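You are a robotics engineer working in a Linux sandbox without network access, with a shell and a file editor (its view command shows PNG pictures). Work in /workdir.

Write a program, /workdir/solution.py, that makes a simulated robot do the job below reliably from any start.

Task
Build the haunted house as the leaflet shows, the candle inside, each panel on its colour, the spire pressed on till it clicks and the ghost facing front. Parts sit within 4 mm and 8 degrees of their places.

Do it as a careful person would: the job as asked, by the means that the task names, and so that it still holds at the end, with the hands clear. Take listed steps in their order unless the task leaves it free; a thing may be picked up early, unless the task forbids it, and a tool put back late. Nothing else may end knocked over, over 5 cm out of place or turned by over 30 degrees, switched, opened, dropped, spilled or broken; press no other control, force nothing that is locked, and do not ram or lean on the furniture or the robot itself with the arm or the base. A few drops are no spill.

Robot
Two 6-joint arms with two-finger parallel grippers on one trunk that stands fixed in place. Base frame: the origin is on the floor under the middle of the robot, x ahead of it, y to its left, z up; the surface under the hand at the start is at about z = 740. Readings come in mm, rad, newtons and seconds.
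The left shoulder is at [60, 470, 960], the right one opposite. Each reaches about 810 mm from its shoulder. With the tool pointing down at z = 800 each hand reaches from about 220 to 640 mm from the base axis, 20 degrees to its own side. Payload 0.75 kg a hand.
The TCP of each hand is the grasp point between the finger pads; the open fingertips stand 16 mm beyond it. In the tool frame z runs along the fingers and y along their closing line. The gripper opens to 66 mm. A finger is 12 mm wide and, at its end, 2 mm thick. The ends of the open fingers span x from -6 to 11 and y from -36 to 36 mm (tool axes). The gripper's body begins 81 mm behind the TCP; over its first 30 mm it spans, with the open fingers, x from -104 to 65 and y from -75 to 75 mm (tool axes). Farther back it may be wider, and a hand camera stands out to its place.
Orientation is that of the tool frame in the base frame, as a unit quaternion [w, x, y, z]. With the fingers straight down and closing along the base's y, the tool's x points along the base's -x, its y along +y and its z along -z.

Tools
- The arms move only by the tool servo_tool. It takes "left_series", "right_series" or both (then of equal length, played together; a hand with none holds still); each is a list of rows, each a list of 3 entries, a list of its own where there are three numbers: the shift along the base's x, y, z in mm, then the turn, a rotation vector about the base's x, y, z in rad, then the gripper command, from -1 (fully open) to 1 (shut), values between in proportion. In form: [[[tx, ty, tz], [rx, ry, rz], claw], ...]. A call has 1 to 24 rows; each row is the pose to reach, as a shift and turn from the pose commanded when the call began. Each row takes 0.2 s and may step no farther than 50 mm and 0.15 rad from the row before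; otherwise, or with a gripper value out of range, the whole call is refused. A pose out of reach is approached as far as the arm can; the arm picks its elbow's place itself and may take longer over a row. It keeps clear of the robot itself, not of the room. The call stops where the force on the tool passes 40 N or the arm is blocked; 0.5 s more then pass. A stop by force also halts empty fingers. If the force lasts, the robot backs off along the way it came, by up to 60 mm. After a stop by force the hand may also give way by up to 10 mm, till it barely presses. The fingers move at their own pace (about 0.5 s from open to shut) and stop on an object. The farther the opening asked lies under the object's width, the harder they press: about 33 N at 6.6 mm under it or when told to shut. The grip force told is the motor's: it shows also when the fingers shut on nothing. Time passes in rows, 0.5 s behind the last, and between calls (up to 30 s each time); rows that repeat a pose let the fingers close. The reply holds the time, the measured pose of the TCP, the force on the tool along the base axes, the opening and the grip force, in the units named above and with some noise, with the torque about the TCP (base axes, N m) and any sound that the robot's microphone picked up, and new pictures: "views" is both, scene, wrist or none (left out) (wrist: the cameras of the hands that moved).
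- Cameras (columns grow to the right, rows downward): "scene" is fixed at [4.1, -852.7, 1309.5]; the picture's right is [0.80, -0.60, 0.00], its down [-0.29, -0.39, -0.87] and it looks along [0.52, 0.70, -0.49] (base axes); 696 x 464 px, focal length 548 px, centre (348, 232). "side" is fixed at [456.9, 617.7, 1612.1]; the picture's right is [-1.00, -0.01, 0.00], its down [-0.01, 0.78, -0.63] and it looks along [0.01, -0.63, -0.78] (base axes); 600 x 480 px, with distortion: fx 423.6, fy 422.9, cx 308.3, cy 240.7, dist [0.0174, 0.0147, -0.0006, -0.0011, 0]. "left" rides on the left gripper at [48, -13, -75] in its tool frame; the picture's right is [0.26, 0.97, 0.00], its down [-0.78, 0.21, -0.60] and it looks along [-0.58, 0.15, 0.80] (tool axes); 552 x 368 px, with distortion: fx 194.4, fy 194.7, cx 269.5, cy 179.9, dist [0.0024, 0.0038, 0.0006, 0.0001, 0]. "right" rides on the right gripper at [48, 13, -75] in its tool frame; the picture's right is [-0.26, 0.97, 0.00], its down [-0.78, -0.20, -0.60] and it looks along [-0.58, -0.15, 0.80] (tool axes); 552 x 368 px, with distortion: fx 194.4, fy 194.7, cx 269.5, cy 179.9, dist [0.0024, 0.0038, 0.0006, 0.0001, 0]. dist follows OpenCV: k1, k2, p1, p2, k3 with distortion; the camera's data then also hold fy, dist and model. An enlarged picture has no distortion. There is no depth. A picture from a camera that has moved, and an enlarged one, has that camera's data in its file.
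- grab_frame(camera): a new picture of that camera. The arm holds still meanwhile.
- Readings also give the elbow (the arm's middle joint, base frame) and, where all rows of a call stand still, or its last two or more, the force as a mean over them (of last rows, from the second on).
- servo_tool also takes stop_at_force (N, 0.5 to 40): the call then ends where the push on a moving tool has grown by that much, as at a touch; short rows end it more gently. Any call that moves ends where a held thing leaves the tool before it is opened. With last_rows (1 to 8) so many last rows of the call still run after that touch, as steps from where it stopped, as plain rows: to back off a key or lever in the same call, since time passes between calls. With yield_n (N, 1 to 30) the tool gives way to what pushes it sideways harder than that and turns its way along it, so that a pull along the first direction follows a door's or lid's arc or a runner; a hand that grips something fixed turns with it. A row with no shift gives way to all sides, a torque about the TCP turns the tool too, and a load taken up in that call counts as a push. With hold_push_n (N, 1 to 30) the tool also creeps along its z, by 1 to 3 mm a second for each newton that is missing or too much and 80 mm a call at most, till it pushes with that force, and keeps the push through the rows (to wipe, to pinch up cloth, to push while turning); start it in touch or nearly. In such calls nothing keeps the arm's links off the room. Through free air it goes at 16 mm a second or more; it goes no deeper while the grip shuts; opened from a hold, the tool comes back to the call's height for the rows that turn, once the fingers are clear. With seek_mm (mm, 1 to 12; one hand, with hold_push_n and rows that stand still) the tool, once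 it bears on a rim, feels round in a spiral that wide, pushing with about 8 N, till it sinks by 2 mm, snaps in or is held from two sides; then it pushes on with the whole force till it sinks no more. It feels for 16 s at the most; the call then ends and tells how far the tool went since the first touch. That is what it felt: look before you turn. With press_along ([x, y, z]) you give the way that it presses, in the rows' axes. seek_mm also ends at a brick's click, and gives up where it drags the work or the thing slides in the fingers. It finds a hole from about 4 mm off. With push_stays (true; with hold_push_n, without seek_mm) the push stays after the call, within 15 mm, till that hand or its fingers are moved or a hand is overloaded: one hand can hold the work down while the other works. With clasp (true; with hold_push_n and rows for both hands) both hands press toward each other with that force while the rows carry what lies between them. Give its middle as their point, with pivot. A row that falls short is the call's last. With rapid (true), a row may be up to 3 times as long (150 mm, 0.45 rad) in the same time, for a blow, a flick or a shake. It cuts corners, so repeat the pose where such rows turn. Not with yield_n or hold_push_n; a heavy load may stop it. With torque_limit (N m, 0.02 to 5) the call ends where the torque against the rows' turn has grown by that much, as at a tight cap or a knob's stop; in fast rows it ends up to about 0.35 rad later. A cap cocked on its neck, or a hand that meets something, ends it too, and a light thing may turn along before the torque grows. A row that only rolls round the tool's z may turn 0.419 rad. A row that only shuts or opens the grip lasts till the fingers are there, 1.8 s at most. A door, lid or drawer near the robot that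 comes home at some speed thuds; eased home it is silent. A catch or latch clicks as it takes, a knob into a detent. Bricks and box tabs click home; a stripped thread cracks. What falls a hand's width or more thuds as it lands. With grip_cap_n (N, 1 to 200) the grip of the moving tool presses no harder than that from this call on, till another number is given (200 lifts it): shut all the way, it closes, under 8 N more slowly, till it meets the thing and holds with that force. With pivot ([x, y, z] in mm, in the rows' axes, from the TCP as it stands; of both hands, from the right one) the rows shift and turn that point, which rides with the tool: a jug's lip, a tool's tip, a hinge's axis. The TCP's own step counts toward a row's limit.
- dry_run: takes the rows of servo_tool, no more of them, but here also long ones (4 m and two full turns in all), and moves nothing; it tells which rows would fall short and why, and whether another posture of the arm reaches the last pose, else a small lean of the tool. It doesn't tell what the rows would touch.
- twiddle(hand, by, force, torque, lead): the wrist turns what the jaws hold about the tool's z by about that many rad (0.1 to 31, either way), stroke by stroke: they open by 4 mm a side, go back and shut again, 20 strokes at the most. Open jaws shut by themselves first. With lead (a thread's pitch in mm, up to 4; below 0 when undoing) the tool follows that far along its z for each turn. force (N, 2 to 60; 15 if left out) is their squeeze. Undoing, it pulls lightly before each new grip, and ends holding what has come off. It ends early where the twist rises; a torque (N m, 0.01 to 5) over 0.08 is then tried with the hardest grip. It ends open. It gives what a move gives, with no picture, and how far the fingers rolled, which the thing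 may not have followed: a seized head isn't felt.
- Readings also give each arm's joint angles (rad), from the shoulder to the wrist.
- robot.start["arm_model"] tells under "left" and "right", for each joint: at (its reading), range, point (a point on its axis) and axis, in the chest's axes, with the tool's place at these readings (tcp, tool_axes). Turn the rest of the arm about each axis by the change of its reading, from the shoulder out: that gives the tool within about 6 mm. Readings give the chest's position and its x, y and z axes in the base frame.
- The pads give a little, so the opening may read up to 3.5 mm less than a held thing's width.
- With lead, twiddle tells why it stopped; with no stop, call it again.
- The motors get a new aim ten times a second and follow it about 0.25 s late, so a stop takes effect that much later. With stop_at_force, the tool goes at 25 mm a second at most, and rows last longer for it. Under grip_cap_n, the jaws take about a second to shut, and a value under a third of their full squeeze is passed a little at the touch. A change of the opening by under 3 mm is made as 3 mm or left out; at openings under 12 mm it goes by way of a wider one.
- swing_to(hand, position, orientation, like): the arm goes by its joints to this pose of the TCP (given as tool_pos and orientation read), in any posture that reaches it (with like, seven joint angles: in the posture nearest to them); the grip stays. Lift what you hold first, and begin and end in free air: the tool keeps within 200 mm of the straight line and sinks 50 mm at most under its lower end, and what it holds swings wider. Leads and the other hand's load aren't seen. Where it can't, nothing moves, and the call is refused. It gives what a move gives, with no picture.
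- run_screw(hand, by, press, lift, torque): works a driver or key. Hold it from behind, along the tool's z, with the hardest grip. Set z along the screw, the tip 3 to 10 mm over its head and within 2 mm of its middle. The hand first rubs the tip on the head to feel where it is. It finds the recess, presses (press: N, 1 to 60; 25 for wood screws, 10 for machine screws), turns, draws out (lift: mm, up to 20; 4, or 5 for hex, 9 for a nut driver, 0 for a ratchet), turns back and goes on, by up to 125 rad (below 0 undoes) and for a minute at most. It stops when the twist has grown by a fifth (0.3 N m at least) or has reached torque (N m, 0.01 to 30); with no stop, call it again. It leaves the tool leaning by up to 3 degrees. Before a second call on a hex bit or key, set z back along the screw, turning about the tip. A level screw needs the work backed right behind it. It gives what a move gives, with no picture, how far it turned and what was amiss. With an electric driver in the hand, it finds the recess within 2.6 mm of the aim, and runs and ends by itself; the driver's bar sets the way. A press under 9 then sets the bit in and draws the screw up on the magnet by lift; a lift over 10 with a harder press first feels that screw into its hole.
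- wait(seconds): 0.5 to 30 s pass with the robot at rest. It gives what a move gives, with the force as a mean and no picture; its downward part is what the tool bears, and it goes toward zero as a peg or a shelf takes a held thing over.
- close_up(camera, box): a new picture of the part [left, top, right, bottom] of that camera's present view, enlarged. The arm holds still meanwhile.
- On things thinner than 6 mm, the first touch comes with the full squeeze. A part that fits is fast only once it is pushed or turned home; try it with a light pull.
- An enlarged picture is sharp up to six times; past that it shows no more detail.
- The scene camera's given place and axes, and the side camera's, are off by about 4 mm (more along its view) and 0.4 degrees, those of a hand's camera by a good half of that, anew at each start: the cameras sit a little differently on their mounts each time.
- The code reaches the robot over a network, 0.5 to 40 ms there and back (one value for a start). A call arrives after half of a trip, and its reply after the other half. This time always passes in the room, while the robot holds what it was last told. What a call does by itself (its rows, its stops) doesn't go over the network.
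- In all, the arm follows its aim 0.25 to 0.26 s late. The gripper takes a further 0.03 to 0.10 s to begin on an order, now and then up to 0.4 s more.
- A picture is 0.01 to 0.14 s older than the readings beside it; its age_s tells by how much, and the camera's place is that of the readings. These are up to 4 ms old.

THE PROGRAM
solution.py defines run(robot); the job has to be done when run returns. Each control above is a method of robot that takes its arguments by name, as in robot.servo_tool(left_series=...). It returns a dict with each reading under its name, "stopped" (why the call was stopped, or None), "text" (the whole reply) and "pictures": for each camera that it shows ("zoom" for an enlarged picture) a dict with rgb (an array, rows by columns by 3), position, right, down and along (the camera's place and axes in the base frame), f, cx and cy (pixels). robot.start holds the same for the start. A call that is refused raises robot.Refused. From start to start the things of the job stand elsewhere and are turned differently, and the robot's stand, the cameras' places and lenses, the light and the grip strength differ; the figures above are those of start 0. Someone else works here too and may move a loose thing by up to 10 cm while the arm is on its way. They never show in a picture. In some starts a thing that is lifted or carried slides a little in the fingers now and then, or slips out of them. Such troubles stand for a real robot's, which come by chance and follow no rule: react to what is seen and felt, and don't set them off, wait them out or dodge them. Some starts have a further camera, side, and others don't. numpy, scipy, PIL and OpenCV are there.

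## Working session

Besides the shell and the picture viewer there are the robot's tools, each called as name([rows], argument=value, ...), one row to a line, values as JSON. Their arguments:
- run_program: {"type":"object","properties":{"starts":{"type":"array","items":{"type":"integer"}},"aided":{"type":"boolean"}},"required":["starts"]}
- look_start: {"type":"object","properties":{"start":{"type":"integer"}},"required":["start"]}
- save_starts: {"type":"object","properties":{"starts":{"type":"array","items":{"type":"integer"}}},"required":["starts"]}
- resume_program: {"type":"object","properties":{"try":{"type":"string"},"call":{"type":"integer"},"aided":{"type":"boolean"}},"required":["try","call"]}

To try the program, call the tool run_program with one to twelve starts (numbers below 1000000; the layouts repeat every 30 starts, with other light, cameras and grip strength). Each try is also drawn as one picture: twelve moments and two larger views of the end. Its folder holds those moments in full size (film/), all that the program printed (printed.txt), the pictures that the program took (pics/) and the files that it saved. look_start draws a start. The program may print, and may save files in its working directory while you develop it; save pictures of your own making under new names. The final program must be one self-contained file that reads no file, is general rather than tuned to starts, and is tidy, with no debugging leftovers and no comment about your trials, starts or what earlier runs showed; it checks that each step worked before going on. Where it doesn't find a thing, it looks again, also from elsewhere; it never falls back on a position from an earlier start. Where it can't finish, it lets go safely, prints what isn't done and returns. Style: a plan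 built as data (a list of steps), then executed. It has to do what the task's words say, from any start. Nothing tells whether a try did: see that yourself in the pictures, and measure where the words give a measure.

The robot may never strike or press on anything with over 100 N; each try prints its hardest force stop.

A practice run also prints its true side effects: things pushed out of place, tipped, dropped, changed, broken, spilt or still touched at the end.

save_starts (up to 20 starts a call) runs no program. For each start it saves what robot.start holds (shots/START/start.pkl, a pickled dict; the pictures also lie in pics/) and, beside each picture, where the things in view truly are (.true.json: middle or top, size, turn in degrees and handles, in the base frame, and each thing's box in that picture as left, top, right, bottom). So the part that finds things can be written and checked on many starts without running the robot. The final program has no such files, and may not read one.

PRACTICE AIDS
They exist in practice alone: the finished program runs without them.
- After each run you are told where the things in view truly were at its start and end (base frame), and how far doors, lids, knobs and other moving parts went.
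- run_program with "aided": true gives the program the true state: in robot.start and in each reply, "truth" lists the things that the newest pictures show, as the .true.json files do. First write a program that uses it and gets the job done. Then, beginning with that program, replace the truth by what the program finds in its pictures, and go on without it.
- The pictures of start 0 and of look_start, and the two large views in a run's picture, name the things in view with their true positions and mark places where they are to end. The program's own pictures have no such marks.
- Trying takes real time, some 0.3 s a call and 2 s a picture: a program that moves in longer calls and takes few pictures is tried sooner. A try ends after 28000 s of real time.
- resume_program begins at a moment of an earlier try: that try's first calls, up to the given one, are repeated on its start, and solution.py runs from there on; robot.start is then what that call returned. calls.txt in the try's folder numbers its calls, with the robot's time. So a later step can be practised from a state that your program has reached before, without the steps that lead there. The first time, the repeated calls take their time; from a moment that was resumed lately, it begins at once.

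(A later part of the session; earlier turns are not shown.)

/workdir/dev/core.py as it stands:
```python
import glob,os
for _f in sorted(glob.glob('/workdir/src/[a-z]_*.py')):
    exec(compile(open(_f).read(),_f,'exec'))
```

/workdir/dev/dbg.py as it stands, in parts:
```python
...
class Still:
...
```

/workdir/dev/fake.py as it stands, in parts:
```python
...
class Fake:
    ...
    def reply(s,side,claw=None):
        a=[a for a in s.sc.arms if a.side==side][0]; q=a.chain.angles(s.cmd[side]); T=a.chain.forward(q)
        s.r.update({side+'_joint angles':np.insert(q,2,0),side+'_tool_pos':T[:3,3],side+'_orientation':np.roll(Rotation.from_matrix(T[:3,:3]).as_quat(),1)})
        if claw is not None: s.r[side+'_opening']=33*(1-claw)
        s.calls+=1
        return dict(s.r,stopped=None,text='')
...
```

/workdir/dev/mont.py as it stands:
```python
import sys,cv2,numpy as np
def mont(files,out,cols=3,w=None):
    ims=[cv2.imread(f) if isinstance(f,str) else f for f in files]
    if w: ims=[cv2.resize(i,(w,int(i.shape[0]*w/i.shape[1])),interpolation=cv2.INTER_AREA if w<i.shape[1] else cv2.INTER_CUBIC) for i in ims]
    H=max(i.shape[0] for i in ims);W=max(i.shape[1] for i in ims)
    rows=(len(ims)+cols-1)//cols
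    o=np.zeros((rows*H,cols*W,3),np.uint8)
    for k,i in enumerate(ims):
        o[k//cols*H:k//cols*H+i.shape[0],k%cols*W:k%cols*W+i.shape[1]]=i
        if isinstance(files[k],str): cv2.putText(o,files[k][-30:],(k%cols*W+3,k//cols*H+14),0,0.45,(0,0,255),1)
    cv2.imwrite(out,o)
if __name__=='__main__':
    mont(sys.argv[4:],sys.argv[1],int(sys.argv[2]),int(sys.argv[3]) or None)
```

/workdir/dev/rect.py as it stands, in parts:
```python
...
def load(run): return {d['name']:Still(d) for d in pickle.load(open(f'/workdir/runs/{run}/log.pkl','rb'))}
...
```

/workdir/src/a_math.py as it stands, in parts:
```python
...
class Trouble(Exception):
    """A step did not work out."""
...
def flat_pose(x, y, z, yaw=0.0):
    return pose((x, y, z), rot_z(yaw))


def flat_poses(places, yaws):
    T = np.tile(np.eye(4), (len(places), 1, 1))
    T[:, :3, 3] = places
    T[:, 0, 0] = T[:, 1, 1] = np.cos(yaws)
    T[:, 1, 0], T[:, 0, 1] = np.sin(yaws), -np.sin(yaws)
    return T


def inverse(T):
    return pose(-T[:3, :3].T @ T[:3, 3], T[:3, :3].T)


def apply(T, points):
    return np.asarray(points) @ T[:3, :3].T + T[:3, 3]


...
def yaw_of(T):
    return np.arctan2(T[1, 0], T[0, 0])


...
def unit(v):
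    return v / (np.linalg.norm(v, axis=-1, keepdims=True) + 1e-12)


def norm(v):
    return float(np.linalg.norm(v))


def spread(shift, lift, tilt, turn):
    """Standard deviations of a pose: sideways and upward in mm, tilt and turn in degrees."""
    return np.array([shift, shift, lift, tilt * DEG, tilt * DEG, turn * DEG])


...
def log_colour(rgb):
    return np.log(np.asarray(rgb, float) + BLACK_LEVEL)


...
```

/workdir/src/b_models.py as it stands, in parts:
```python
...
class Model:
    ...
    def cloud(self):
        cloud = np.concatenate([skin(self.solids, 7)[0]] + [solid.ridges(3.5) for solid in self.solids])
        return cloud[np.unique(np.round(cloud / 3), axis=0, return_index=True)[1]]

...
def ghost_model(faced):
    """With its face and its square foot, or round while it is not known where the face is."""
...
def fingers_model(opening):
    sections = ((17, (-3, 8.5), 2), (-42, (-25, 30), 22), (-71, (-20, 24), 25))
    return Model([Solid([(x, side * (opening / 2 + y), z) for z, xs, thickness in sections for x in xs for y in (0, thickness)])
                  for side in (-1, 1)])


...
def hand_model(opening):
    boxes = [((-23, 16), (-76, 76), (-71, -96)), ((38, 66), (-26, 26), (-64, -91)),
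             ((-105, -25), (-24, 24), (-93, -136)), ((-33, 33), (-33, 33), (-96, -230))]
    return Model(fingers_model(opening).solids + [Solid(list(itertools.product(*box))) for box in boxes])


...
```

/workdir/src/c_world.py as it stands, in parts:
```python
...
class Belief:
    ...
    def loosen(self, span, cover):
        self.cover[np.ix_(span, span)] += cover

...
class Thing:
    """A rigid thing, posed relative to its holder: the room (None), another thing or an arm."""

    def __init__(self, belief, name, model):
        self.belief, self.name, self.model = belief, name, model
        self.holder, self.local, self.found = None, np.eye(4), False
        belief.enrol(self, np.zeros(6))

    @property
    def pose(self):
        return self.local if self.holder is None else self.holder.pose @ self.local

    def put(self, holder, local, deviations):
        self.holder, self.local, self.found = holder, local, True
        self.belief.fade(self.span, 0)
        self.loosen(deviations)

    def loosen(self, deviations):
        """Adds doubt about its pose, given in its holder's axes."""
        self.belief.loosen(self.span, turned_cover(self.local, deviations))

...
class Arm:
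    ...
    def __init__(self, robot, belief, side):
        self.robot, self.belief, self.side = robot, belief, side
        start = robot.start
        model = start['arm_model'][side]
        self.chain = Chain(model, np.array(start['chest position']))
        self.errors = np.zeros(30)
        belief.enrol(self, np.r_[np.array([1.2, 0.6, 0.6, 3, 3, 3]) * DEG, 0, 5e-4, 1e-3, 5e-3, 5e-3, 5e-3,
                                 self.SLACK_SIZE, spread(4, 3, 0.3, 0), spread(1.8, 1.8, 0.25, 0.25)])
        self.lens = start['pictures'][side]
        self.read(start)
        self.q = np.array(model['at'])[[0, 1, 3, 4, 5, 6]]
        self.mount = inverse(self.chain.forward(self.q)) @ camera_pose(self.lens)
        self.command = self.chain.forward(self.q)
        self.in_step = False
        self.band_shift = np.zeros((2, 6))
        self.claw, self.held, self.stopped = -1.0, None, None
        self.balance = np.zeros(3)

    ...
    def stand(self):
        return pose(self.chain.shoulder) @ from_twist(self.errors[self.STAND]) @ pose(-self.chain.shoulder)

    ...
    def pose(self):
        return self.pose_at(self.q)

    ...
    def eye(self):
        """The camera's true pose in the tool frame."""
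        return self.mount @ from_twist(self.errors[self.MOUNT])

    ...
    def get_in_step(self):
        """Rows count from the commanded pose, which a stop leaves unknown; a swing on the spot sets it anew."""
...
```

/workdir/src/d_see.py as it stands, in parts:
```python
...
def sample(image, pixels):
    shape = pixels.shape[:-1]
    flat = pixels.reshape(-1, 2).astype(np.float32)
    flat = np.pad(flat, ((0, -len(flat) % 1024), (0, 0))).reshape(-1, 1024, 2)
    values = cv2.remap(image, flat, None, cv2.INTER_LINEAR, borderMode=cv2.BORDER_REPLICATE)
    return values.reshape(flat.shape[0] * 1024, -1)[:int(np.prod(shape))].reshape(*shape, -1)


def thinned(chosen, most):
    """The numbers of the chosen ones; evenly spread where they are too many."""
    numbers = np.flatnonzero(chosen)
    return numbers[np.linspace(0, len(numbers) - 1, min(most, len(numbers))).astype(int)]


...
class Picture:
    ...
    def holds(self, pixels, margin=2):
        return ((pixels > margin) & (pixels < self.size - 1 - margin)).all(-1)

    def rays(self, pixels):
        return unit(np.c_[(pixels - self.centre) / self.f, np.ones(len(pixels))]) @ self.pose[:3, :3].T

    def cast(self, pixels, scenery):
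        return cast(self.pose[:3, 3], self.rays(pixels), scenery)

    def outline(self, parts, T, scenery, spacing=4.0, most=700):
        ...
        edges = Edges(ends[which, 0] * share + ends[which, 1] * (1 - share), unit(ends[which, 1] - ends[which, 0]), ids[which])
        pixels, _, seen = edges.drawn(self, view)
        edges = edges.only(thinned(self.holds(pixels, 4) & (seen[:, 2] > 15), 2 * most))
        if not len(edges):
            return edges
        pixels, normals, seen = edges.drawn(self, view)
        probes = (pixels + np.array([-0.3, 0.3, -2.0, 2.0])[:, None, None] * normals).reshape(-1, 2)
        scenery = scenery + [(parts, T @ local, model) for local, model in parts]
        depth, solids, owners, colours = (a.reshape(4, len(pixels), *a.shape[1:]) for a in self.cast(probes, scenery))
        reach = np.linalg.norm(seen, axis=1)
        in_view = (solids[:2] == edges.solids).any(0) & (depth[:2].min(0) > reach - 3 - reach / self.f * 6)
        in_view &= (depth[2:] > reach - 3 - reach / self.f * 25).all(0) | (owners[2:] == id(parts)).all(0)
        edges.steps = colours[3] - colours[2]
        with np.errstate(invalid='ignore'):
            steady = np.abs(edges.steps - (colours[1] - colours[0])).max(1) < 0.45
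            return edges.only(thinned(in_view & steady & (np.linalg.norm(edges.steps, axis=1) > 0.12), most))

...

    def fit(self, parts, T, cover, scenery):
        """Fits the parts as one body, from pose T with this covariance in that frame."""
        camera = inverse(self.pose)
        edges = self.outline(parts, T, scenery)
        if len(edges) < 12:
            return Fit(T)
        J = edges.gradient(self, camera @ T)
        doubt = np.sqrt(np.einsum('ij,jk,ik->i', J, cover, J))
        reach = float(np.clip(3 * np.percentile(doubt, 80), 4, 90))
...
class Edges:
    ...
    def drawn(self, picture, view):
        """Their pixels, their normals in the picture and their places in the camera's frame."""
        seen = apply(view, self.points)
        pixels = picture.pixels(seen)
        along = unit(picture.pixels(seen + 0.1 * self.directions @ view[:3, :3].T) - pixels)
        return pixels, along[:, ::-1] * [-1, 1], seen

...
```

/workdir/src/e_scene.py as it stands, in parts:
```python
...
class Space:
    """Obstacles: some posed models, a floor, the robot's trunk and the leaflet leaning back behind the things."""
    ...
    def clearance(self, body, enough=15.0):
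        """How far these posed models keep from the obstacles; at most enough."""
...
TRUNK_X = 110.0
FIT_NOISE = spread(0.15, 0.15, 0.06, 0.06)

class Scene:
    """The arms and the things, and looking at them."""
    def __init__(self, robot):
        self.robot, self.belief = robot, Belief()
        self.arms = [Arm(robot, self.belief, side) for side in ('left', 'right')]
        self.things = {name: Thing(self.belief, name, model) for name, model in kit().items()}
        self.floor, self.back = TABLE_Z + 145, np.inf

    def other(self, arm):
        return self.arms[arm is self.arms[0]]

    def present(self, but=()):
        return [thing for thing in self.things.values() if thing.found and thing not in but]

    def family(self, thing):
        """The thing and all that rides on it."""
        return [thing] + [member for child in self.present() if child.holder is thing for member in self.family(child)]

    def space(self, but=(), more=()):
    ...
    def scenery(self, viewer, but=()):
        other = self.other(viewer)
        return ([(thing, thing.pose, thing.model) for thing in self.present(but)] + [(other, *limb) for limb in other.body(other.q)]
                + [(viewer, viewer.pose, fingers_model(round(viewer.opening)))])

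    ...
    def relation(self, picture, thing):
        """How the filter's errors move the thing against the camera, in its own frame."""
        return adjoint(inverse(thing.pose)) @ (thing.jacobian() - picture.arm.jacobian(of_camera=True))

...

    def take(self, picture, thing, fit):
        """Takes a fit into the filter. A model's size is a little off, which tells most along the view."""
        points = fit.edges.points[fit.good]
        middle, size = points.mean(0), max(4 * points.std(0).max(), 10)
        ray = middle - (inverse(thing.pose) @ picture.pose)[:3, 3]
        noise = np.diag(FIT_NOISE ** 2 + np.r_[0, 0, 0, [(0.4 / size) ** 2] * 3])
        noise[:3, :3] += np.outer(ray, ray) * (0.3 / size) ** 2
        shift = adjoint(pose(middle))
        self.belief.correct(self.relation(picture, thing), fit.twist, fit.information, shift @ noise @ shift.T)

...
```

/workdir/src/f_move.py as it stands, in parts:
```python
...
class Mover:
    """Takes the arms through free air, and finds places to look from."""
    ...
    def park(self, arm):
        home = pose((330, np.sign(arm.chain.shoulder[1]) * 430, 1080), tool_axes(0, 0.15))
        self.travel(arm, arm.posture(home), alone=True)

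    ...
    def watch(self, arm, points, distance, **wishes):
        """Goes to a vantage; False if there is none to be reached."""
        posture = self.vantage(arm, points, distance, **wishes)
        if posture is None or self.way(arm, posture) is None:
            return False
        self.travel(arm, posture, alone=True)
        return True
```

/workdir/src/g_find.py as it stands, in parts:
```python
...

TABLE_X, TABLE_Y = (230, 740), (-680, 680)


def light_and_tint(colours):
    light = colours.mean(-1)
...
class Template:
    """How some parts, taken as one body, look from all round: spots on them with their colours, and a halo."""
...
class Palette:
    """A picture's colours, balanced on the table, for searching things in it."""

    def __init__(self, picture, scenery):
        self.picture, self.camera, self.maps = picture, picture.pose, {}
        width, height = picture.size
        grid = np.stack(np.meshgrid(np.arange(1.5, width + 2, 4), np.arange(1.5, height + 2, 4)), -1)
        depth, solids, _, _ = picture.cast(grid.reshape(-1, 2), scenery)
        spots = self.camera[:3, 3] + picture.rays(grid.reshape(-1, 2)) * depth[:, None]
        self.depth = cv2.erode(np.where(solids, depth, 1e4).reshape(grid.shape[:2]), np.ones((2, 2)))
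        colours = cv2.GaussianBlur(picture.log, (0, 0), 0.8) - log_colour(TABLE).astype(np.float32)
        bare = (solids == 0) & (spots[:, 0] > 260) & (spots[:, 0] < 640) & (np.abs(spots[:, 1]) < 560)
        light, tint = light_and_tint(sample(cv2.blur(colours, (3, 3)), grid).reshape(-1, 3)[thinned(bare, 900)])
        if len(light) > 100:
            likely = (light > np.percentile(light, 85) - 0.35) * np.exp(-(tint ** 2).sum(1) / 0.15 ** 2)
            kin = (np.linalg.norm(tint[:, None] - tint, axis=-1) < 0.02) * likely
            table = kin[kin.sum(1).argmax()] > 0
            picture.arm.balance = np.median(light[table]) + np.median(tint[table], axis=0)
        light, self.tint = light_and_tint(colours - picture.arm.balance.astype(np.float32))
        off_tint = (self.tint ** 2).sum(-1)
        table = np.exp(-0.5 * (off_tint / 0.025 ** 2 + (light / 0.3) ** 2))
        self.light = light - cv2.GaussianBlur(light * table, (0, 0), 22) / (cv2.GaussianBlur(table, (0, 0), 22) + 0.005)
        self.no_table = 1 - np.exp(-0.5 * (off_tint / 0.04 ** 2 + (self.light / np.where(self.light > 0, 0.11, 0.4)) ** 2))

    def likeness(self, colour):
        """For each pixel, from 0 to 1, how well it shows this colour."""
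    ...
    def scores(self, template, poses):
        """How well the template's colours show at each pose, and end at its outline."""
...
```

```bash
cd /workdir && python - <<'E'
p='src/c_world.py'; s=open(p).read()
s=s.replace("self.holder, self.local, self.found = None, np.eye(4), False","self.holder, self.local, self.placed = None, np.eye(4), False")
s=s.replace("self.holder, self.local, self.found = holder, local, True","self.holder, self.local, self.placed = holder, local, True")
s=s.replace('''    def put(self, holder''','''    @property
    def found(self):
        return self.placed and (not isinstance(self.holder, Thing) or self.holder.found)

    def put(self, holder''')
open(p,'w').write(s)
p='src/e_scene.py'; s=open(p).read()
s=s.replace('''        self.floor, self.back = TABLE_Z + 145, np.inf
''','''        self.floor, self.front, self.back = TABLE_Z + 145, TABLE_X[0], np.inf
        for rack, parts in RACKED.items():
            for name, place in parts.items():
                self.things[name].put(self.things[rack], pose(place), IN_RACK)
''')
s=s.replace("FIT_NOISE = spread(0.15, 0.15, 0.06, 0.06)","""TABLE_X, TABLE_Y = (230, 720), (-680, 680)
FIT_NOISE = spread(0.15, 0.15, 0.06, 0.06)
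IN_RACK = spread(0.7, 0.4, 1.5, 2)""")
s=s.replace('''        return [thing] + [member for child in self.present() if child.holder is thing for member in self.family(child)]
''','''        children = [child for child in self.things.values() if child.placed and child.holder is thing]
        return [thing] + [member for child in children for member in self.family(child)]

    def parts(self, thing):
        """The models of a thing's family, posed in its frame."""
        frame = inverse(thing.pose)
        return [(frame @ member.pose, member.model) for member in self.family(thing)]
''')
a=s.index('    def fit(self'); b=s.index('    def take(')
s=s[:a]+'''    def fit(self, picture, thing):
        """Fits a thing with all that rides on it, within what is believed."""
        H = self.relation(picture, thing)
        cover = H @ self.belief.cover @ H.T + np.diag(4 * FIT_NOISE ** 2)
        return picture.fit(self.parts(thing), thing.pose, cover, self.scenery(picture.arm, self.family(thing)))

'''+s[b:]
open(p,'w').write(s)
p='src/g_find.py'; s=open(p).read()
s=s.replace("TABLE_X, TABLE_Y = (230, 740), (-680, 680)\n\n\n","")
s=s.replace('''    def __init__(self, picture, scenery):
        self.picture, self.camera, self.maps = picture, picture.pose, {}
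''','''    def __init__(self, picture, camera, scenery):
        self.picture, self.camera, self.maps = picture, camera, {}
''')
s=s.replace('''        depth, solids, _, _ = picture.cast(grid.reshape(-1, 2), scenery)
        spots = self.camera[:3, 3] + picture.rays(grid.reshape(-1, 2)) * depth[:, None]
''','''        rays = picture.rays(grid.reshape(-1, 2)) @ camera[:3, :3].T
        depth, solids, _, _ = cast(camera[:3, 3], rays, scenery)
        spots = camera[:3, 3] + rays * depth[:, None]
''')
s+='''

def patch(middle, length, width):
    return np.array([(middle[0] + i * length, middle[1] + j * width, BOARD_Z) for i in (-1, 0, 1) for j in (-1, 0, 1)])


def landmarks(thing, T=None):
    """Some points of a thing, for judging how well it shows."""
    model = thing.model
    points = model.cloud[thinned(model.cloud[:, 2] >= min(0, model.high[2]) - 0.5, 24)]
    return apply(thing.pose if T is None else T, points)


class Finder:
    """Calibrates the arms on the base, and finds things and finds them again."""

    OVERVIEWS = [(400, 370), (560, 360), (380, 130), (580, 140), (470, 520), (320, 400)]

    def __init__(self, scene, mover):
        self.scene, self.mover = scene, mover
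        self.overviews, self.postures = [], {arm: [] for arm in scene.arms}

    def survey(self):
        scene = self.scene
        for arm in scene.arms:
            arm.get_in_step()
        for arm in scene.arms:
            self.mover.park(scene.other(arm))
            self.calibrate(arm)
            for x, y in self.OVERVIEWS[:3]:
                self.overview(arm, (x, y * arm.flank))
        for thing in scene.things.values():
            if not thing.found and thing.holder is None:
                self.search(thing)
        corners = np.concatenate([apply(thing.pose, thing.model.corners) for thing in scene.present()])
        scene.floor, scene.front, scene.back = TABLE_Z, corners[:, 0].min(), corners[:, 0].max() + 10
        self.overviews = []

    def calibrate(self, arm):
        """Looks at the base from six unlike postures, which tells how the joints truly stand."""
        base, seen = self.scene.things['base'], 0
        for distance, slope in [(480, 60), (330, 45), (330, 65), (380, 35), (300, 50), (330, 50)] * 2:
            points = landmarks(base) if base.found else patch((460, 0), 150, 150)
            if seen < 6 and self.look_from_elsewhere(arm, points, distance, slope=slope, through=[base]):
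                picture = self.scene.picture(arm, points + 0.3 * (points - points.mean(0)) if seen else None)
                seen += base.found and self.scene.measure(picture, base) or self.identify(picture, base)
        if seen < 4:
            raise Trouble(f'the {arm.side} camera does not find the base')

    def look_from_elsewhere(self, arm, points, distance, **wishes):
        there = self.mover.watch(arm, points, distance, unlike=self.postures[arm][-8:], **wishes)
        self.postures[arm].append(arm.q)
        return there

    def overview(self, arm, middle):
        points = patch(middle, 150, 220)
        if self.look_from_elsewhere(arm, points, 470, slope=60, through=self.scene.present()):
            picture = self.scene.picture(arm, points)
            hands = [entry for entry in self.scene.scenery(arm) if entry[0] in self.scene.arms]
            self.overviews.append((picture, picture.pose, hands))

    def viewer(self, point):
        """The empty hand that is best placed to look at a point."""
        return max(self.scene.arms, key=lambda arm: arm.flank * point[1] - 1000 * bool(arm.held))

    def sightings(self, palette, thing, near=None, most=3):
        """Where a thing may be by its colours: its scores, holders and poses."""
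        scene, family = self.scene, self.scene.family(thing)
        template, space = Template(scene.parts(thing)), Space([(t.pose, t.model) for t in scene.present(family)], 0)
        found = [(score, None, T) for score, T in palette.sightings(template, near=near, most=most + 2)
                 if space.clearance([(T, thing.model)], 0) > -7]
        rack = scene.things['post rack']
        if thing.name == 'ghost' and rack.found:
            T = rack.pose @ pose(SPARE_HOLE)
            found.append((palette.scores(template, T[None])[0] + 0.25, rack, T))
        return sorted((entry for entry in found if entry[0] > -0.05), key=lambda entry: -entry[0])[:most]

    def identify(self, picture, thing, near=None):
        """Finds a thing in a picture by its colours and then by its outline; True if it is there."""
        scene = self.scene
        palette = Palette(picture, picture.pose, scene.scenery(picture.arm, scene.family(thing)))
        before, fits = (thing.holder, thing.local, thing.placed), []
        for score, holder, T in self.sightings(palette, thing, near):
            local = T if holder is None else inverse(holder.pose) @ T
            thing.put(holder, local, spread(6, 0.5, 1, 7))
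            fit = scene.fit(picture, thing)
            if fit.sound and fit.share > 0.62 and fit.surprise < 30:
                fits.append((fit.share + 0.5 * score, holder, local, fit))
        if not fits:
            thing.put(*before[:2], spread(2, 0.5, 1, 2))
            thing.placed = before[2]
            return False
        _, holder, local, fit = max(fits, key=lambda entry: entry[0])
        thing.put(holder, local, IN_RACK * 2 if holder else spread(60, 0.3, 0.2 + 2 * (local[2, 2] < 0.99), 30))
        scene.take(picture, thing, fit)
        self.measure(picture, thing)
        return True

    def search(self, thing, near=None):
        """Follows up the likeliest sightings in the overviews with a close look, and takes more of them when they run out."""
        scene, tried, hints, read = self.scene, [], [], 0
        thing.placed = False
        flanks = (1, -1) if near is None or near[1] > 0 else (-1, 1)
        places = [(x, y * flank) for x, y in self.OVERVIEWS[3:] + self.OVERVIEWS[:3] for flank in flanks]
        places = places if near is None else [near] * 3 + sorted(places, key=lambda place: norm(near[:2] - place))[:6]
        while True:
            for picture, camera, hands in self.overviews[read:]:
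                known = [(other, other.pose, other.model) for other in scene.present()]
                hints += self.sightings(Palette(picture, camera, hands + known), thing)
            read = len(self.overviews)
            hints = [hint for hint in hints if sum(norm(hint[2][:3, 3] - spot) < 45 for spot in tried) < 1 + (hint[0] > 0.3)]
            if hints and len(tried) < 4 + read:
                T = max(hints, key=lambda hint: hint[0])[2]
                tried.append(T[:3, 3])
                arm, points = self.viewer(T[:3, 3]), landmarks(thing, T)
                if self.look_from_elsewhere(arm, points, 200 + thing.model.radius, slope=45):
                    around = apply(T, thing.model.middle) + np.r_[np.eye(3), -np.eye(3)] * (thing.model.radius + 40)
                    if self.identify(scene.picture(arm, around), thing, T[:3, 3]):
                        return True
            elif places:
                place = places.pop(0)
                self.overview(self.viewer(place), place)
            else:
                return False

    def measure(self, picture, thing):
        """Measures a thing, and looks for the ghost's face while that is not known."""
        if not self.scene.measure(picture, thing):
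            return False
        if thing.name == 'ghost' and not thing.model.turns:
            self.find_face(picture, thing)
        return True

    def find_face(self, picture, ghost):
        """Tries the ghost's turns for one at which dark eyes and mouth show with white above and below."""
        yaws = np.arange(0, 360, 3) * DEG
        poses = ghost.pose @ flat_poses(np.zeros((len(yaws), 3)), yaws)
        spots = np.array([[apply(T, FACE + height * UP) for height in (0, -5, 5)] for T in poses])
        rays = spots - picture.pose[:3, 3]
        depth = cast(picture.pose[:3, 3], unit(rays).reshape(-1, 3), self.scene.scenery(picture.arm, [ghost]))[0]
        pixels = picture.pixels(apply(inverse(picture.pose), spots))
        shown = ((depth.reshape(rays.shape[:-1]) > np.linalg.norm(rays, axis=-1)) & picture.holds(pixels)).all(1)
        shown &= np.einsum('nij,kj,nki->nk', poses[:, :3, :3], unit(FACE * [1, 1, 0]), unit(rays[:, 0])) < -0.35
        light = sample(cv2.GaussianBlur(picture.log, (0, 0), 1.2), pixels).mean(-1)
        dark = np.clip(light[:, 1:].min(1) - light[:, 0], 0, 1.5)
        best = (shown * (dark - 0.35)).sum(1).argmax()
        if (dark[best][shown[best]] > 0.45).sum() >= max(2, shown[best].sum()):
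            ghost.model = ghost_model(True)
            ghost.put(ghost.holder, ghost.local @ flat_pose(0, 0, 0, yaws[best]), spread(1, 0.5, 1, 1))
            self.scene.belief.loosen(ghost.span, np.diag(spread(0, 0, 0, 4) ** 2))
            self.scene.measure(picture, ghost)
'''
open(p,'w').write(s)
p='src/d_see.py'; s=open(p).read()
s=s.replace('''np.ones(len(pixels))]) @ self.pose[:3, :3].T

    def cast(self, pixels, scenery):
        return cast(self.pose[:3, 3], self.rays(pixels), scenery)
''','''np.ones(len(pixels))])
''')
s=s.replace('''        depth, solids, owners, colours = (a.reshape(4, len(pixels), *a.shape[1:]) for a in self.cast(probes, scenery))''','''        met = cast(self.pose[:3, 3], self.rays(probes) @ self.pose[:3, :3].T, scenery)
        depth, solids, owners, colours = (a.reshape(4, len(pixels), *a.shape[1:]) for a in met)''')
open(p,'w').write(s)
p='src/c_world.py'; s=open(p).read()
s=s.replace("        self.errors = np.zeros(30)\n","        self.flank = np.sign(self.chain.shoulder[1])\n        self.errors = np.zeros(30)\n")
open(p,'w').write(s)
p='src/f_move.py'; s=open(p).read()
s=s.replace("np.sign(arm.chain.shoulder[1]) * 430","arm.flank * 430")
open(p,'w').write(s)
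E
cat > dev/hooks.py <<'E'
"development logging: wraps the classes in the namespace g"
import time,pickle,os,cv2,numpy as np
def install(g,truth=None):
    t0=time.time(); log=open('log.txt','w'); st=dict(n=0,pic=None,im=None); os.makedirs('fit',exist_ok=True)
    np.set_printoptions(precision=1,suppress=True,linewidth=200)
    def L(*a): print('%4d'%(time.time()-t0),*a,file=log,flush=True)
    g['L']=L; Scene,Arm,gap,inverse=g['Scene'],g['Arm'],g['gap'],g['inverse']
    def wrap(cls,name,after=None,before=None):
        f=getattr(cls,name)
        def w(self,*a,**k):
            if before: before(self,*a,**k)
            r=f(self,*a,**k)
            if after: after(r,self,*a,**k)
            return r
        setattr(cls,name,w)
    def pic(p,sc,arm,points=None):
        st['n']+=1; p.n=st['n']; p.im=cv2.resize(p.rgb[:,:,::-1],None,fx=1.5,fy=1.5,interpolation=cv2.INTER_CUBIC); cv2.imwrite('fit/%03d.jpg'%p.n,p.im)
        pickle.dump(dict(rgb=cv2.imencode('.png',p.rgb)[1],f=p.f,centre=p.centre,T=p.pose,side=arm.side,hands={a.side:(a.pose,a.opening,a.q) for a in sc.arms},things={t.name:t.pose for t in sc.present()}),open('fit/%03d.pkl'%p.n,'wb'))
    wrap(Scene,'picture',pic)
    def fit(f,sc,p,t):
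        L('  p%d %s %s sh %.2f n %d su %.0f'%(p.n,p.arm.side[0],t.name,f.share,f.count,f.surprise),gap(t.pose,f.pose)*[1,1,1,57,57,57])
        if f.edges is not None:
            u,_,_=f.edges.drawn(p,inverse(p.pose)@f.pose)
            for q,ok in zip((u+.5)*1.5-.5,f.good): cv2.circle(p.im,(int(q[0]*16),int(q[1]*16)),14,(0,255,0) if ok else (0,0,255),-1,cv2.LINE_AA,4)
        cv2.putText(p.im,'%d %s %s %.2f'%(p.n,p.arm.side[0],t.name,f.share),(4,20+20*getattr(p,'k',0)),0,.7,(255,0,255),2); p.k=getattr(p,'k',0)+1
        cv2.imwrite('fit/%03d.jpg'%p.n,p.im)
    wrap(Scene,'fit',fit)
    def moved(r,a,reply):
        a.calls=getattr(a,'calls',0)+1
        if a.stopped: L('  STOP',a.side,a.stopped)
        for line in reply['text'].split('\n'):
            if 'sound' in line.lower() or 'click' in line.lower() or 'thud' in line.lower(): L('  SOUND',line[:200])
    wrap(Arm,'moved',moved)
    return wrap,L
E
cat > solution.py <<'E'
import sys,time; sys.path.insert(0,'/workdir/dev')
import core,hooks
from dbg import *
from lay import *
def run(robot):
    wrap,L=hooks.install(vars(core))
    sc=Scene(robot); mv=Mover(sc); fi=Finder(sc,mv); t0=time.time()
    wrap(Finder,'search',lambda r,f,t,near=None:L('search',t.name,r))
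    fi.survey()
    print(round(time.time()-t0),'s;','; '.join('%s %s %d'%(t.name,apply(t.pose,t.model.middle).round().astype(int),yaw_of(t.pose)/DEG) if t.found else t.name+' MISSING' for t in sc.things.values() if t.holder is None or t.name=='ghost'),sc.things['ghost'].model.turns)
    pickle.dump({t.name:(t.pose,t.holder and t.holder.name,t.model.turns) for t in sc.present()},open('things.pkl','wb'))
E
```

```text
(no output)
```

run_program(starts=[1,6,20])

```text
start 1: the program ran to its end; ended at 131 s after 57 calls; force stops 0; side effects: none; picture: runs/014_start1/film.png
truly, at the start (base frame, mm): haunted house base middle [413.0, -73.0, 761.0], turned 88.0 degrees; battery candle middle [456.0, 117.0, 767.0], turned -112.0 degrees; corner post middle [627.0, -316.0, 810.0], turned -101.0 degrees; corner post middle [616.0, -373.0, 810.0], turned -101.0 degrees; corner post middle [605.0, -429.0, 810.0], turned -101.0 degrees; corner post middle [594.0, -486.0, 810.0], turned -101.0 degrees; door panel middle [627.0, 276.0, 795.0], turned -89.0 degrees; bat panel middle [531.0, 275.0, 795.0], turned -89.0 degrees; cat panel middle [675.0, 277.0, 795.0], turned -89.0 degrees; web panel middle [579.0, 276.0, 795.0], turned -89.0 degrees; ceiling plate middle [391.0, 416.0, 784.0], turned -93.0 degrees; house roof middle [380.0, -444.0, 775.0], turned -110.0 degrees; bare tree middle [679.0, 153.0, 811.0], turned -89.0 degrees; little ghost middle [523.0, -555.0, 754.0], turned 172.0 degrees; picket fence middle [535.0, 151.0, 773.0], turned -89.0 degrees; picket fence middle [607.0, 152.0, 773.0], turned -89.0 degrees
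truly, at the end (base frame, mm): haunted house base middle [413.0, -73.0, 761.0], turned 88.0 degrees; battery candle middle [456.0, 117.0, 767.0], turned -112.0 degrees; corner post middle [627.0, -316.0, 810.0], turned -101.0 degrees; corner post middle [616.0, -373.0, 810.0], turned -101.0 degrees; corner post middle [605.0, -429.0, 810.0], turned -101.0 degrees; corner post middle [594.0, -486.0, 810.0], turned -101.0 degrees; door panel middle [627.0, 276.0, 795.0], turned -89.0 degrees; bat panel middle [531.0, 275.0, 795.0], turned -89.0 degrees; cat panel middle [675.0, 277.0, 795.0], turned -89.0 degrees; web panel middle [579.0, 276.0, 795.0], turned -89.0 degrees; ceiling plate middle [391.0, 416.0, 784.0], turned -93.0 degrees; house roof middle [380.0, -444.0, 775.0], turned -110.0 degrees; bare tree middle [679.0, 153.0, 811.0], turned -89.0 degrees; little ghost middle [523.0, -555.0, 754.0], turned 172.0 degrees; picket fence middle [535.0, 151.0, 773.0], turned -89.0 degrees; picket fence middle [607.0, 152.0, 773.0], turned -89.0 degrees
86 s; base [410 -75 762] 88; post rack [ 576 -395  750] -100; panel rack [603 214 750] -88; roof [ 378 -445  775] 70; ceiling [386 418 784] -2; pumpkin [ 598 -149  760] -1; candle [452 120 767] 1; ghost [ 522 -554  756] 171 1

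start 6: the program ran to its end; ended at 247 s after 103 calls; force stops 0; side effects: none; picture: runs/014_start6/film.png
truly, at the start (base frame, mm): haunted house base middle [486.0, -90.0, 761.0], turned -78.0 degrees; battery candle middle [325.0, 113.0, 767.0], turned -28.0 degrees; corner post middle [624.0, -375.0, 810.0], turned -100.0 degrees; corner post middle [615.0, -432.0, 810.0], turned -100.0 degrees; corner post middle [605.0, -489.0, 810.0], turned -100.0 degrees; corner post middle [595.0, -546.0, 810.0], turned -100.0 degrees; door panel middle [568.0, 301.0, 795.0], turned -89.0 degrees; bat panel middle [472.0, 298.0, 795.0], turned -89.0 degrees; cat panel middle [616.0, 302.0, 795.0], turned -89.0 degrees; web panel middle [520.0, 299.0, 795.0], turned -89.0 degrees; ceiling plate middle [328.0, 243.0, 784.0], turned -80.0 degrees; house roof middle [373.0, -427.0, 775.0], turned -111.0 degrees; bare tree middle [621.0, 178.0, 811.0], turned -89.0 degrees; little ghost middle [534.0, -506.0, 780.0], turned -100.0 degrees; picket fence middle [477.0, 175.0, 773.0], turned -89.0 degrees; picket fence middle [549.0, 176.0, 773.0], turned -89.0 degrees
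truly, at the end (base frame, mm): haunted house base middle [486.0, -90.0, 761.0], turned -78.0 degrees; battery candle middle [325.0, 113.0, 767.0], turned -28.0 degrees; corner post middle [624.0, -375.0, 810.0], turned -100.0 degrees; corner post middle [615.0, -432.0, 810.0], turned -100.0 degrees; corner post middle [605.0, -489.0, 810.0], turned -100.0 degrees; corner post middle [595.0, -546.0, 810.0], turned -100.0 degrees; door panel middle [568.0, 301.0, 795.0], turned -89.0 degrees; bat panel middle [472.0, 298.0, 795.0], turned -89.0 degrees; cat panel middle [616.0, 302.0, 795.0], turned -89.0 degrees; web panel middle [520.0, 299.0, 795.0], turned -89.0 degrees; ceiling plate middle [328.0, 243.0, 784.0], turned -80.0 degrees; house roof middle [373.0, -427.0, 775.0], turned -111.0 degrees; bare tree middle [621.0, 178.0, 811.0], turned -89.0 degrees; little ghost middle [534.0, -506.0, 780.0], turned -100.0 degrees; picket fence middle [477.0, 175.0, 773.0], turned -89.0 degrees; picket fence middle [549.0, 176.0, 773.0], turned -89.0 degrees
167 s; base [482 -92 762] -78; post rack [ 571 -458  750] -100; panel rack [545 236 750] -89; roof [ 369 -427  775] 69; ceiling [326 243 784] 9; pumpkin MISSING; candle [322 111 767] 5; ghost [ 529 -509  781] -101 1

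start 20: the program ran to its end; ended at 197 s after 82 calls; force stops 0; side effects: none; picture: runs/014_start20/film.png
truly, at the start (base frame, mm): haunted house base middle [419.0, -81.0, 761.0], turned 176.0 degrees; battery candle middle [359.0, 164.0, 767.0], turned -87.0 degrees; corner post middle [548.0, -293.0, 810.0], turned -85.0 degrees; corner post middle [553.0, -351.0, 810.0], turned -85.0 degrees; corner post middle [559.0, -409.0, 810.0], turned -85.0 degrees; corner post middle [564.0, -467.0, 810.0], turned -85.0 degrees; door panel middle [513.0, 250.0, 795.0], turned -89.0 degrees; bat panel middle [417.0, 249.0, 795.0], turned -89.0 degrees; cat panel middle [561.0, 250.0, 795.0], turned -89.0 degrees; web panel middle [465.0, 250.0, 795.0], turned -89.0 degrees; ceiling plate middle [297.0, 382.0, 784.0], turned 159.0 degrees; house roof middle [348.0, -386.0, 775.0], turned -1.0 degrees; bare tree middle [564.0, 126.0, 811.0], turned -89.0 degrees; little ghost middle [591.0, -541.0, 773.0], turned 179.0 degrees; picket fence middle [420.0, 125.0, 773.0], turned -89.0 degrees; picket fence middle [492.0, 126.0, 773.0], turned -89.0 degrees
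truly, at the end (base frame, mm): haunted house base middle [419.0, -81.0, 761.0], turned 176.0 degrees; battery candle middle [359.0, 164.0, 767.0], turned -87.0 degrees; corner post middle [548.0, -293.0, 810.0], turned -85.0 degrees; corner post middle [553.0, -351.0, 810.0], turned -85.0 degrees; corner post middle [559.0, -409.0, 810.0], turned -85.0 degrees; corner post middle [564.0, -467.0, 810.0], turned -85.0 degrees; door panel middle [513.0, 250.0, 795.0], turned -89.0 degrees; bat panel middle [417.0, 249.0, 795.0], turned -89.0 degrees; cat panel middle [561.0, 250.0, 795.0], turned -89.0 degrees; web panel middle [465.0, 250.0, 795.0], turned -89.0 degrees; ceiling plate middle [297.0, 382.0, 784.0], turned 159.0 degrees; house roof middle [348.0, -386.0, 775.0], turned -1.0 degrees; bare tree middle [564.0, 126.0, 811.0], turned -89.0 degrees; little ghost middle [591.0, -541.0, 773.0], turned 179.0 degrees; picket fence middle [420.0, 125.0, 773.0], turned -89.0 degrees; picket fence middle [492.0, 126.0, 773.0], turned -89.0 degrees
132 s; base [415 -79 762] 176; post rack [ 520 -380  750] -84; panel rack [487 190 750] -88; roof [ 346 -383  775] 0; ceiling [292 385 784] -20; pumpkin MISSING; candle [354 167 767] 4; ghost [ 588 -538  773] -3 0
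```

```bash
cd /workdir && tail -n +13 runs/014_start20/log.txt | cut -c1-90; grep pumpkin runs/014_start6/log.txt | cut -c1-90;  python dev/mont.py v/a.png 3 552 runs/014_start20/fit/0{16,17,18,23,24,25}.jpg runs/014_start6/fit/0{23,24,25}.jpg
```

```text
  36   p13 r base sh 0.84 n 590 su 0 [-0.2  0.3  0.3 -0.1 -0.   0.1]
  40   p14 r base sh 0.95 n 492 su 3 [ 1.3 -0.5 -0.3  0.2  0.2  0.1]
  43   p15 r base sh 0.97 n 677 su 1 [-0.4 -0.5  0.6  0.1  0.1  0. ]
  56   p19 r post rack sh 0.85 n 433 su 6 [ 3.  -1.6 -3.4 -0.2  0.1  0.8]
  56   p19 r post rack sh 0.54 n 270 su 10 [10.1 -4.2 -2.9 -0.3  0.2 12.4]
  56   p19 r post rack sh 0.55 n 263 su 12 [ -2.2   8.6  -3.1  -0.2   0.3 -17.3]
  56   p19 r post rack sh 0.88 n 492 su 1 [ 0.3  0.  -0.2 -0.  -0.1  0. ]
  56 search post rack True
  63   p20 l panel rack sh 0.68 n 361 su 10 [-1.5 -2.4 -3.9 -0.7 -0.7  2.7]
  63   p20 l panel rack sh 0.21 n 110 su 16 [21.2  9.7  0.2 -0.7 -0.3 13.1]
  63   p20 l panel rack sh 0.13 n 75 su 7 [ 8.7 -9.9  0.9  1.   0.4  9.3]
  63   p20 l panel rack sh 0.66 n 344 su 1 [ 0.3 -0.1 -0.4 -0.1 -0.1 -0. ]
  63 search panel rack True
  67   p21 r roof sh 0.95 n 137 su 1 [ 1.1 -1.4 -0.2 -0.8 -0.1  1. ]
  67   p21 r roof sh 0.95 n 140 su 2 [ 4.6 -3.1 -0.2 -0.7 -0.1 -3.3]
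  67   p21 r roof sh 0.06 n 11 su 1 [ 2.2 -7.5  0.2  0.1  0.1  0.9]
  67   p21 r roof sh 0.97 n 165 su 1 [ 0.2 -0.3 -0.2 -0.2 -0.1 -0.2]
  67 search roof True
  73   p22 l ceiling sh 0.82 n 209 su 6 [-1.7 10.8  1.9  0.2  0.   4.2]
  73   p22 l ceiling sh 0.84 n 213 su 6 [-6.7 -5.2  1.9  0.2  0.1 -7.8]
  73   p22 l ceiling sh 0.83 n 212 su 13 [11.  14.8  1.9  0.2  0.  13.1]
  73   p22 l ceiling sh 0.83 n 212 su 1 [-0.1  0.1  0.5  0.1  0.   0. ]
  73 search ceiling True
 111 search pumpkin False
 118   p35 l candle sh 0.63 n 84 su 0 [ 1.1  1.6 -0.2 -0.1  0.2 -2.8]
 118   p35 l candle sh 0.64 n 85 su 0 [-0.1 -0.2 -0.2  0.   0.1 -0.5]
 118 search candle True
 132   p36 r ghost sh 0.65 n 17 su 1 [ 6.5 -0.4  0.4  0.  -0.1 -3.6]
 132   p36 r ghost sh 0.65 n 17 su 1 [ 6.2 -0.9  0.4  0.  -0.1 -3.1]
 132   p36 r ghost sh 0.70 n 26 su 0 [-1.2  1.2  0.2  0.1 -0.1  0.1]
 132   p36 r ghost sh 0.69 n 27 su 0 [-0.2 -0.1  0.2 -0.  -0.  -0.3]
 132 search ghost True
 112 search pumpkin False
```

View /workdir/v/a.png

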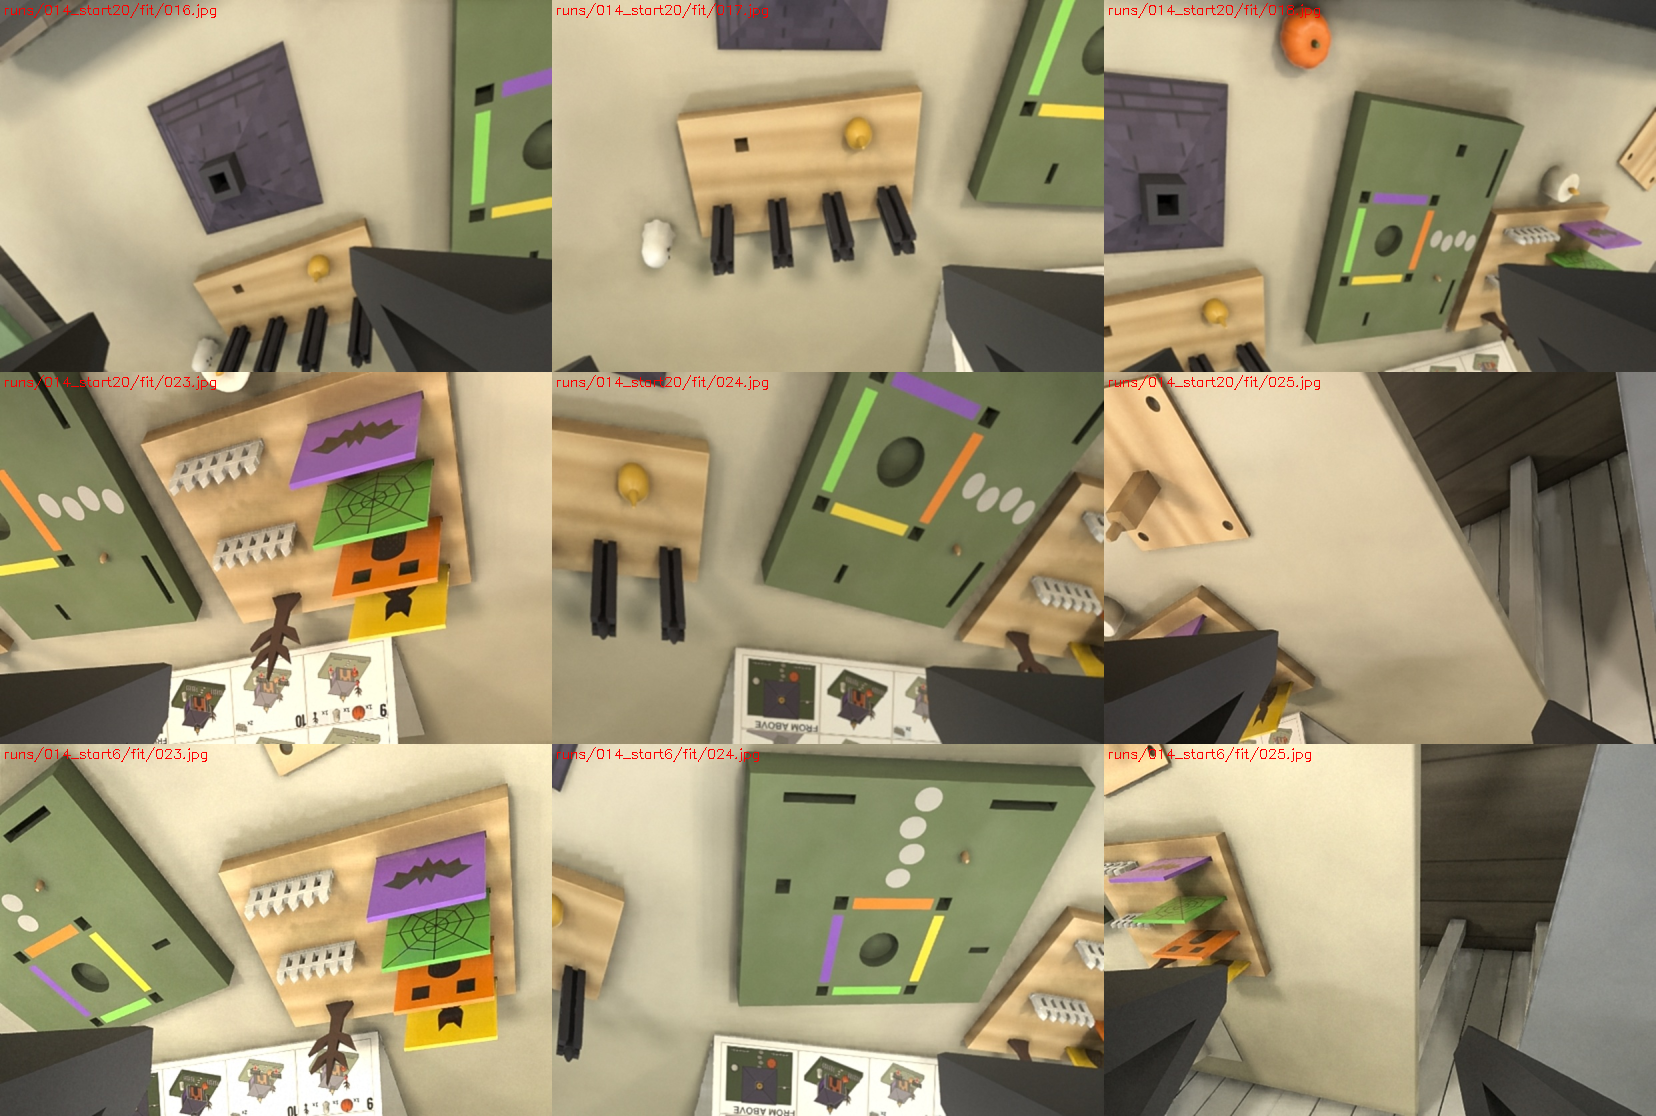

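```bash
cd /workdir/dev && cat >> dbg.py <<'E'
def saved(run,n):
    import types
    d=pickle.load(open(glob.glob(f'/workdir/runs/{run}/fit/{n:03d}.pkl')[0],'rb')); d['rgb']=cv2.imdecode(d['rgb'],1); p=Still(d); p.arm=types.SimpleNamespace(balance=np.zeros(3))
    p.hands=[(None,T,fingers_model(round(o)) if h==d['side'] else hand_model(round(o))) for h,(T,o,q) in d['hands'].items()]
    return p
E
cat > t20.py <<'E'
from dbg import *
K=kit()
p=saved('014_start20',18); r=p.rays(np.array([[201.,40]]))[0]@p.pose[:3,:3].T; print(p.pose[:3,3]+r*(760-p.pose[2,3])/r[2])
pal=Palette(p,p.pose,p.hands); print(pal.sightings(Template([(np.eye(4),K['pumpkin'])]))[:1])
print(np.exp(p.log[20:60:10,185:215:10]-p.arm.balance).reshape(-1,3)-14, pal.likeness(log_colour(RIND))[20:60:10,185:215:10])
E
python t20.py; cd ..; python dev/mont.py v/a.png 4 400 runs/014_start6/fit/0{07,08,09,16,17,18,27,28}.jpg
```

```text
[ 230.79 -251.88  760.  ]
[(np.float64(0.33036618628555325), array([[   0.97,   -0.25,    0.  ,  232.59],
       [   0.25,    0.97,    0.  , -251.71],
       [   0.  ,    0.  ,    1.  ,  740.  ],
       [   0.  ,    0.  ,    0.  ,    1.  ]]))]
[[144.92  69.8   25.03]
 [201.    95.43  22.4 ]
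 [213.64 110.77  44.4 ]
 [177.43  86.68  28.95]
 [227.73 133.35  72.73]
 [225.8  132.29  67.39]
 [194.03  95.68  30.87]
 [228.06 136.17  73.03]
 [218.6  121.01  55.06]
 [173.47  86.49  33.55]
 [222.22 120.42  50.16]
 [216.93 115.32  48.03]] [[0.85 0.71 0.85]
 [0.96 0.31 0.35]
 [0.97 0.33 0.69]
 [0.89 0.84 0.87]]
```

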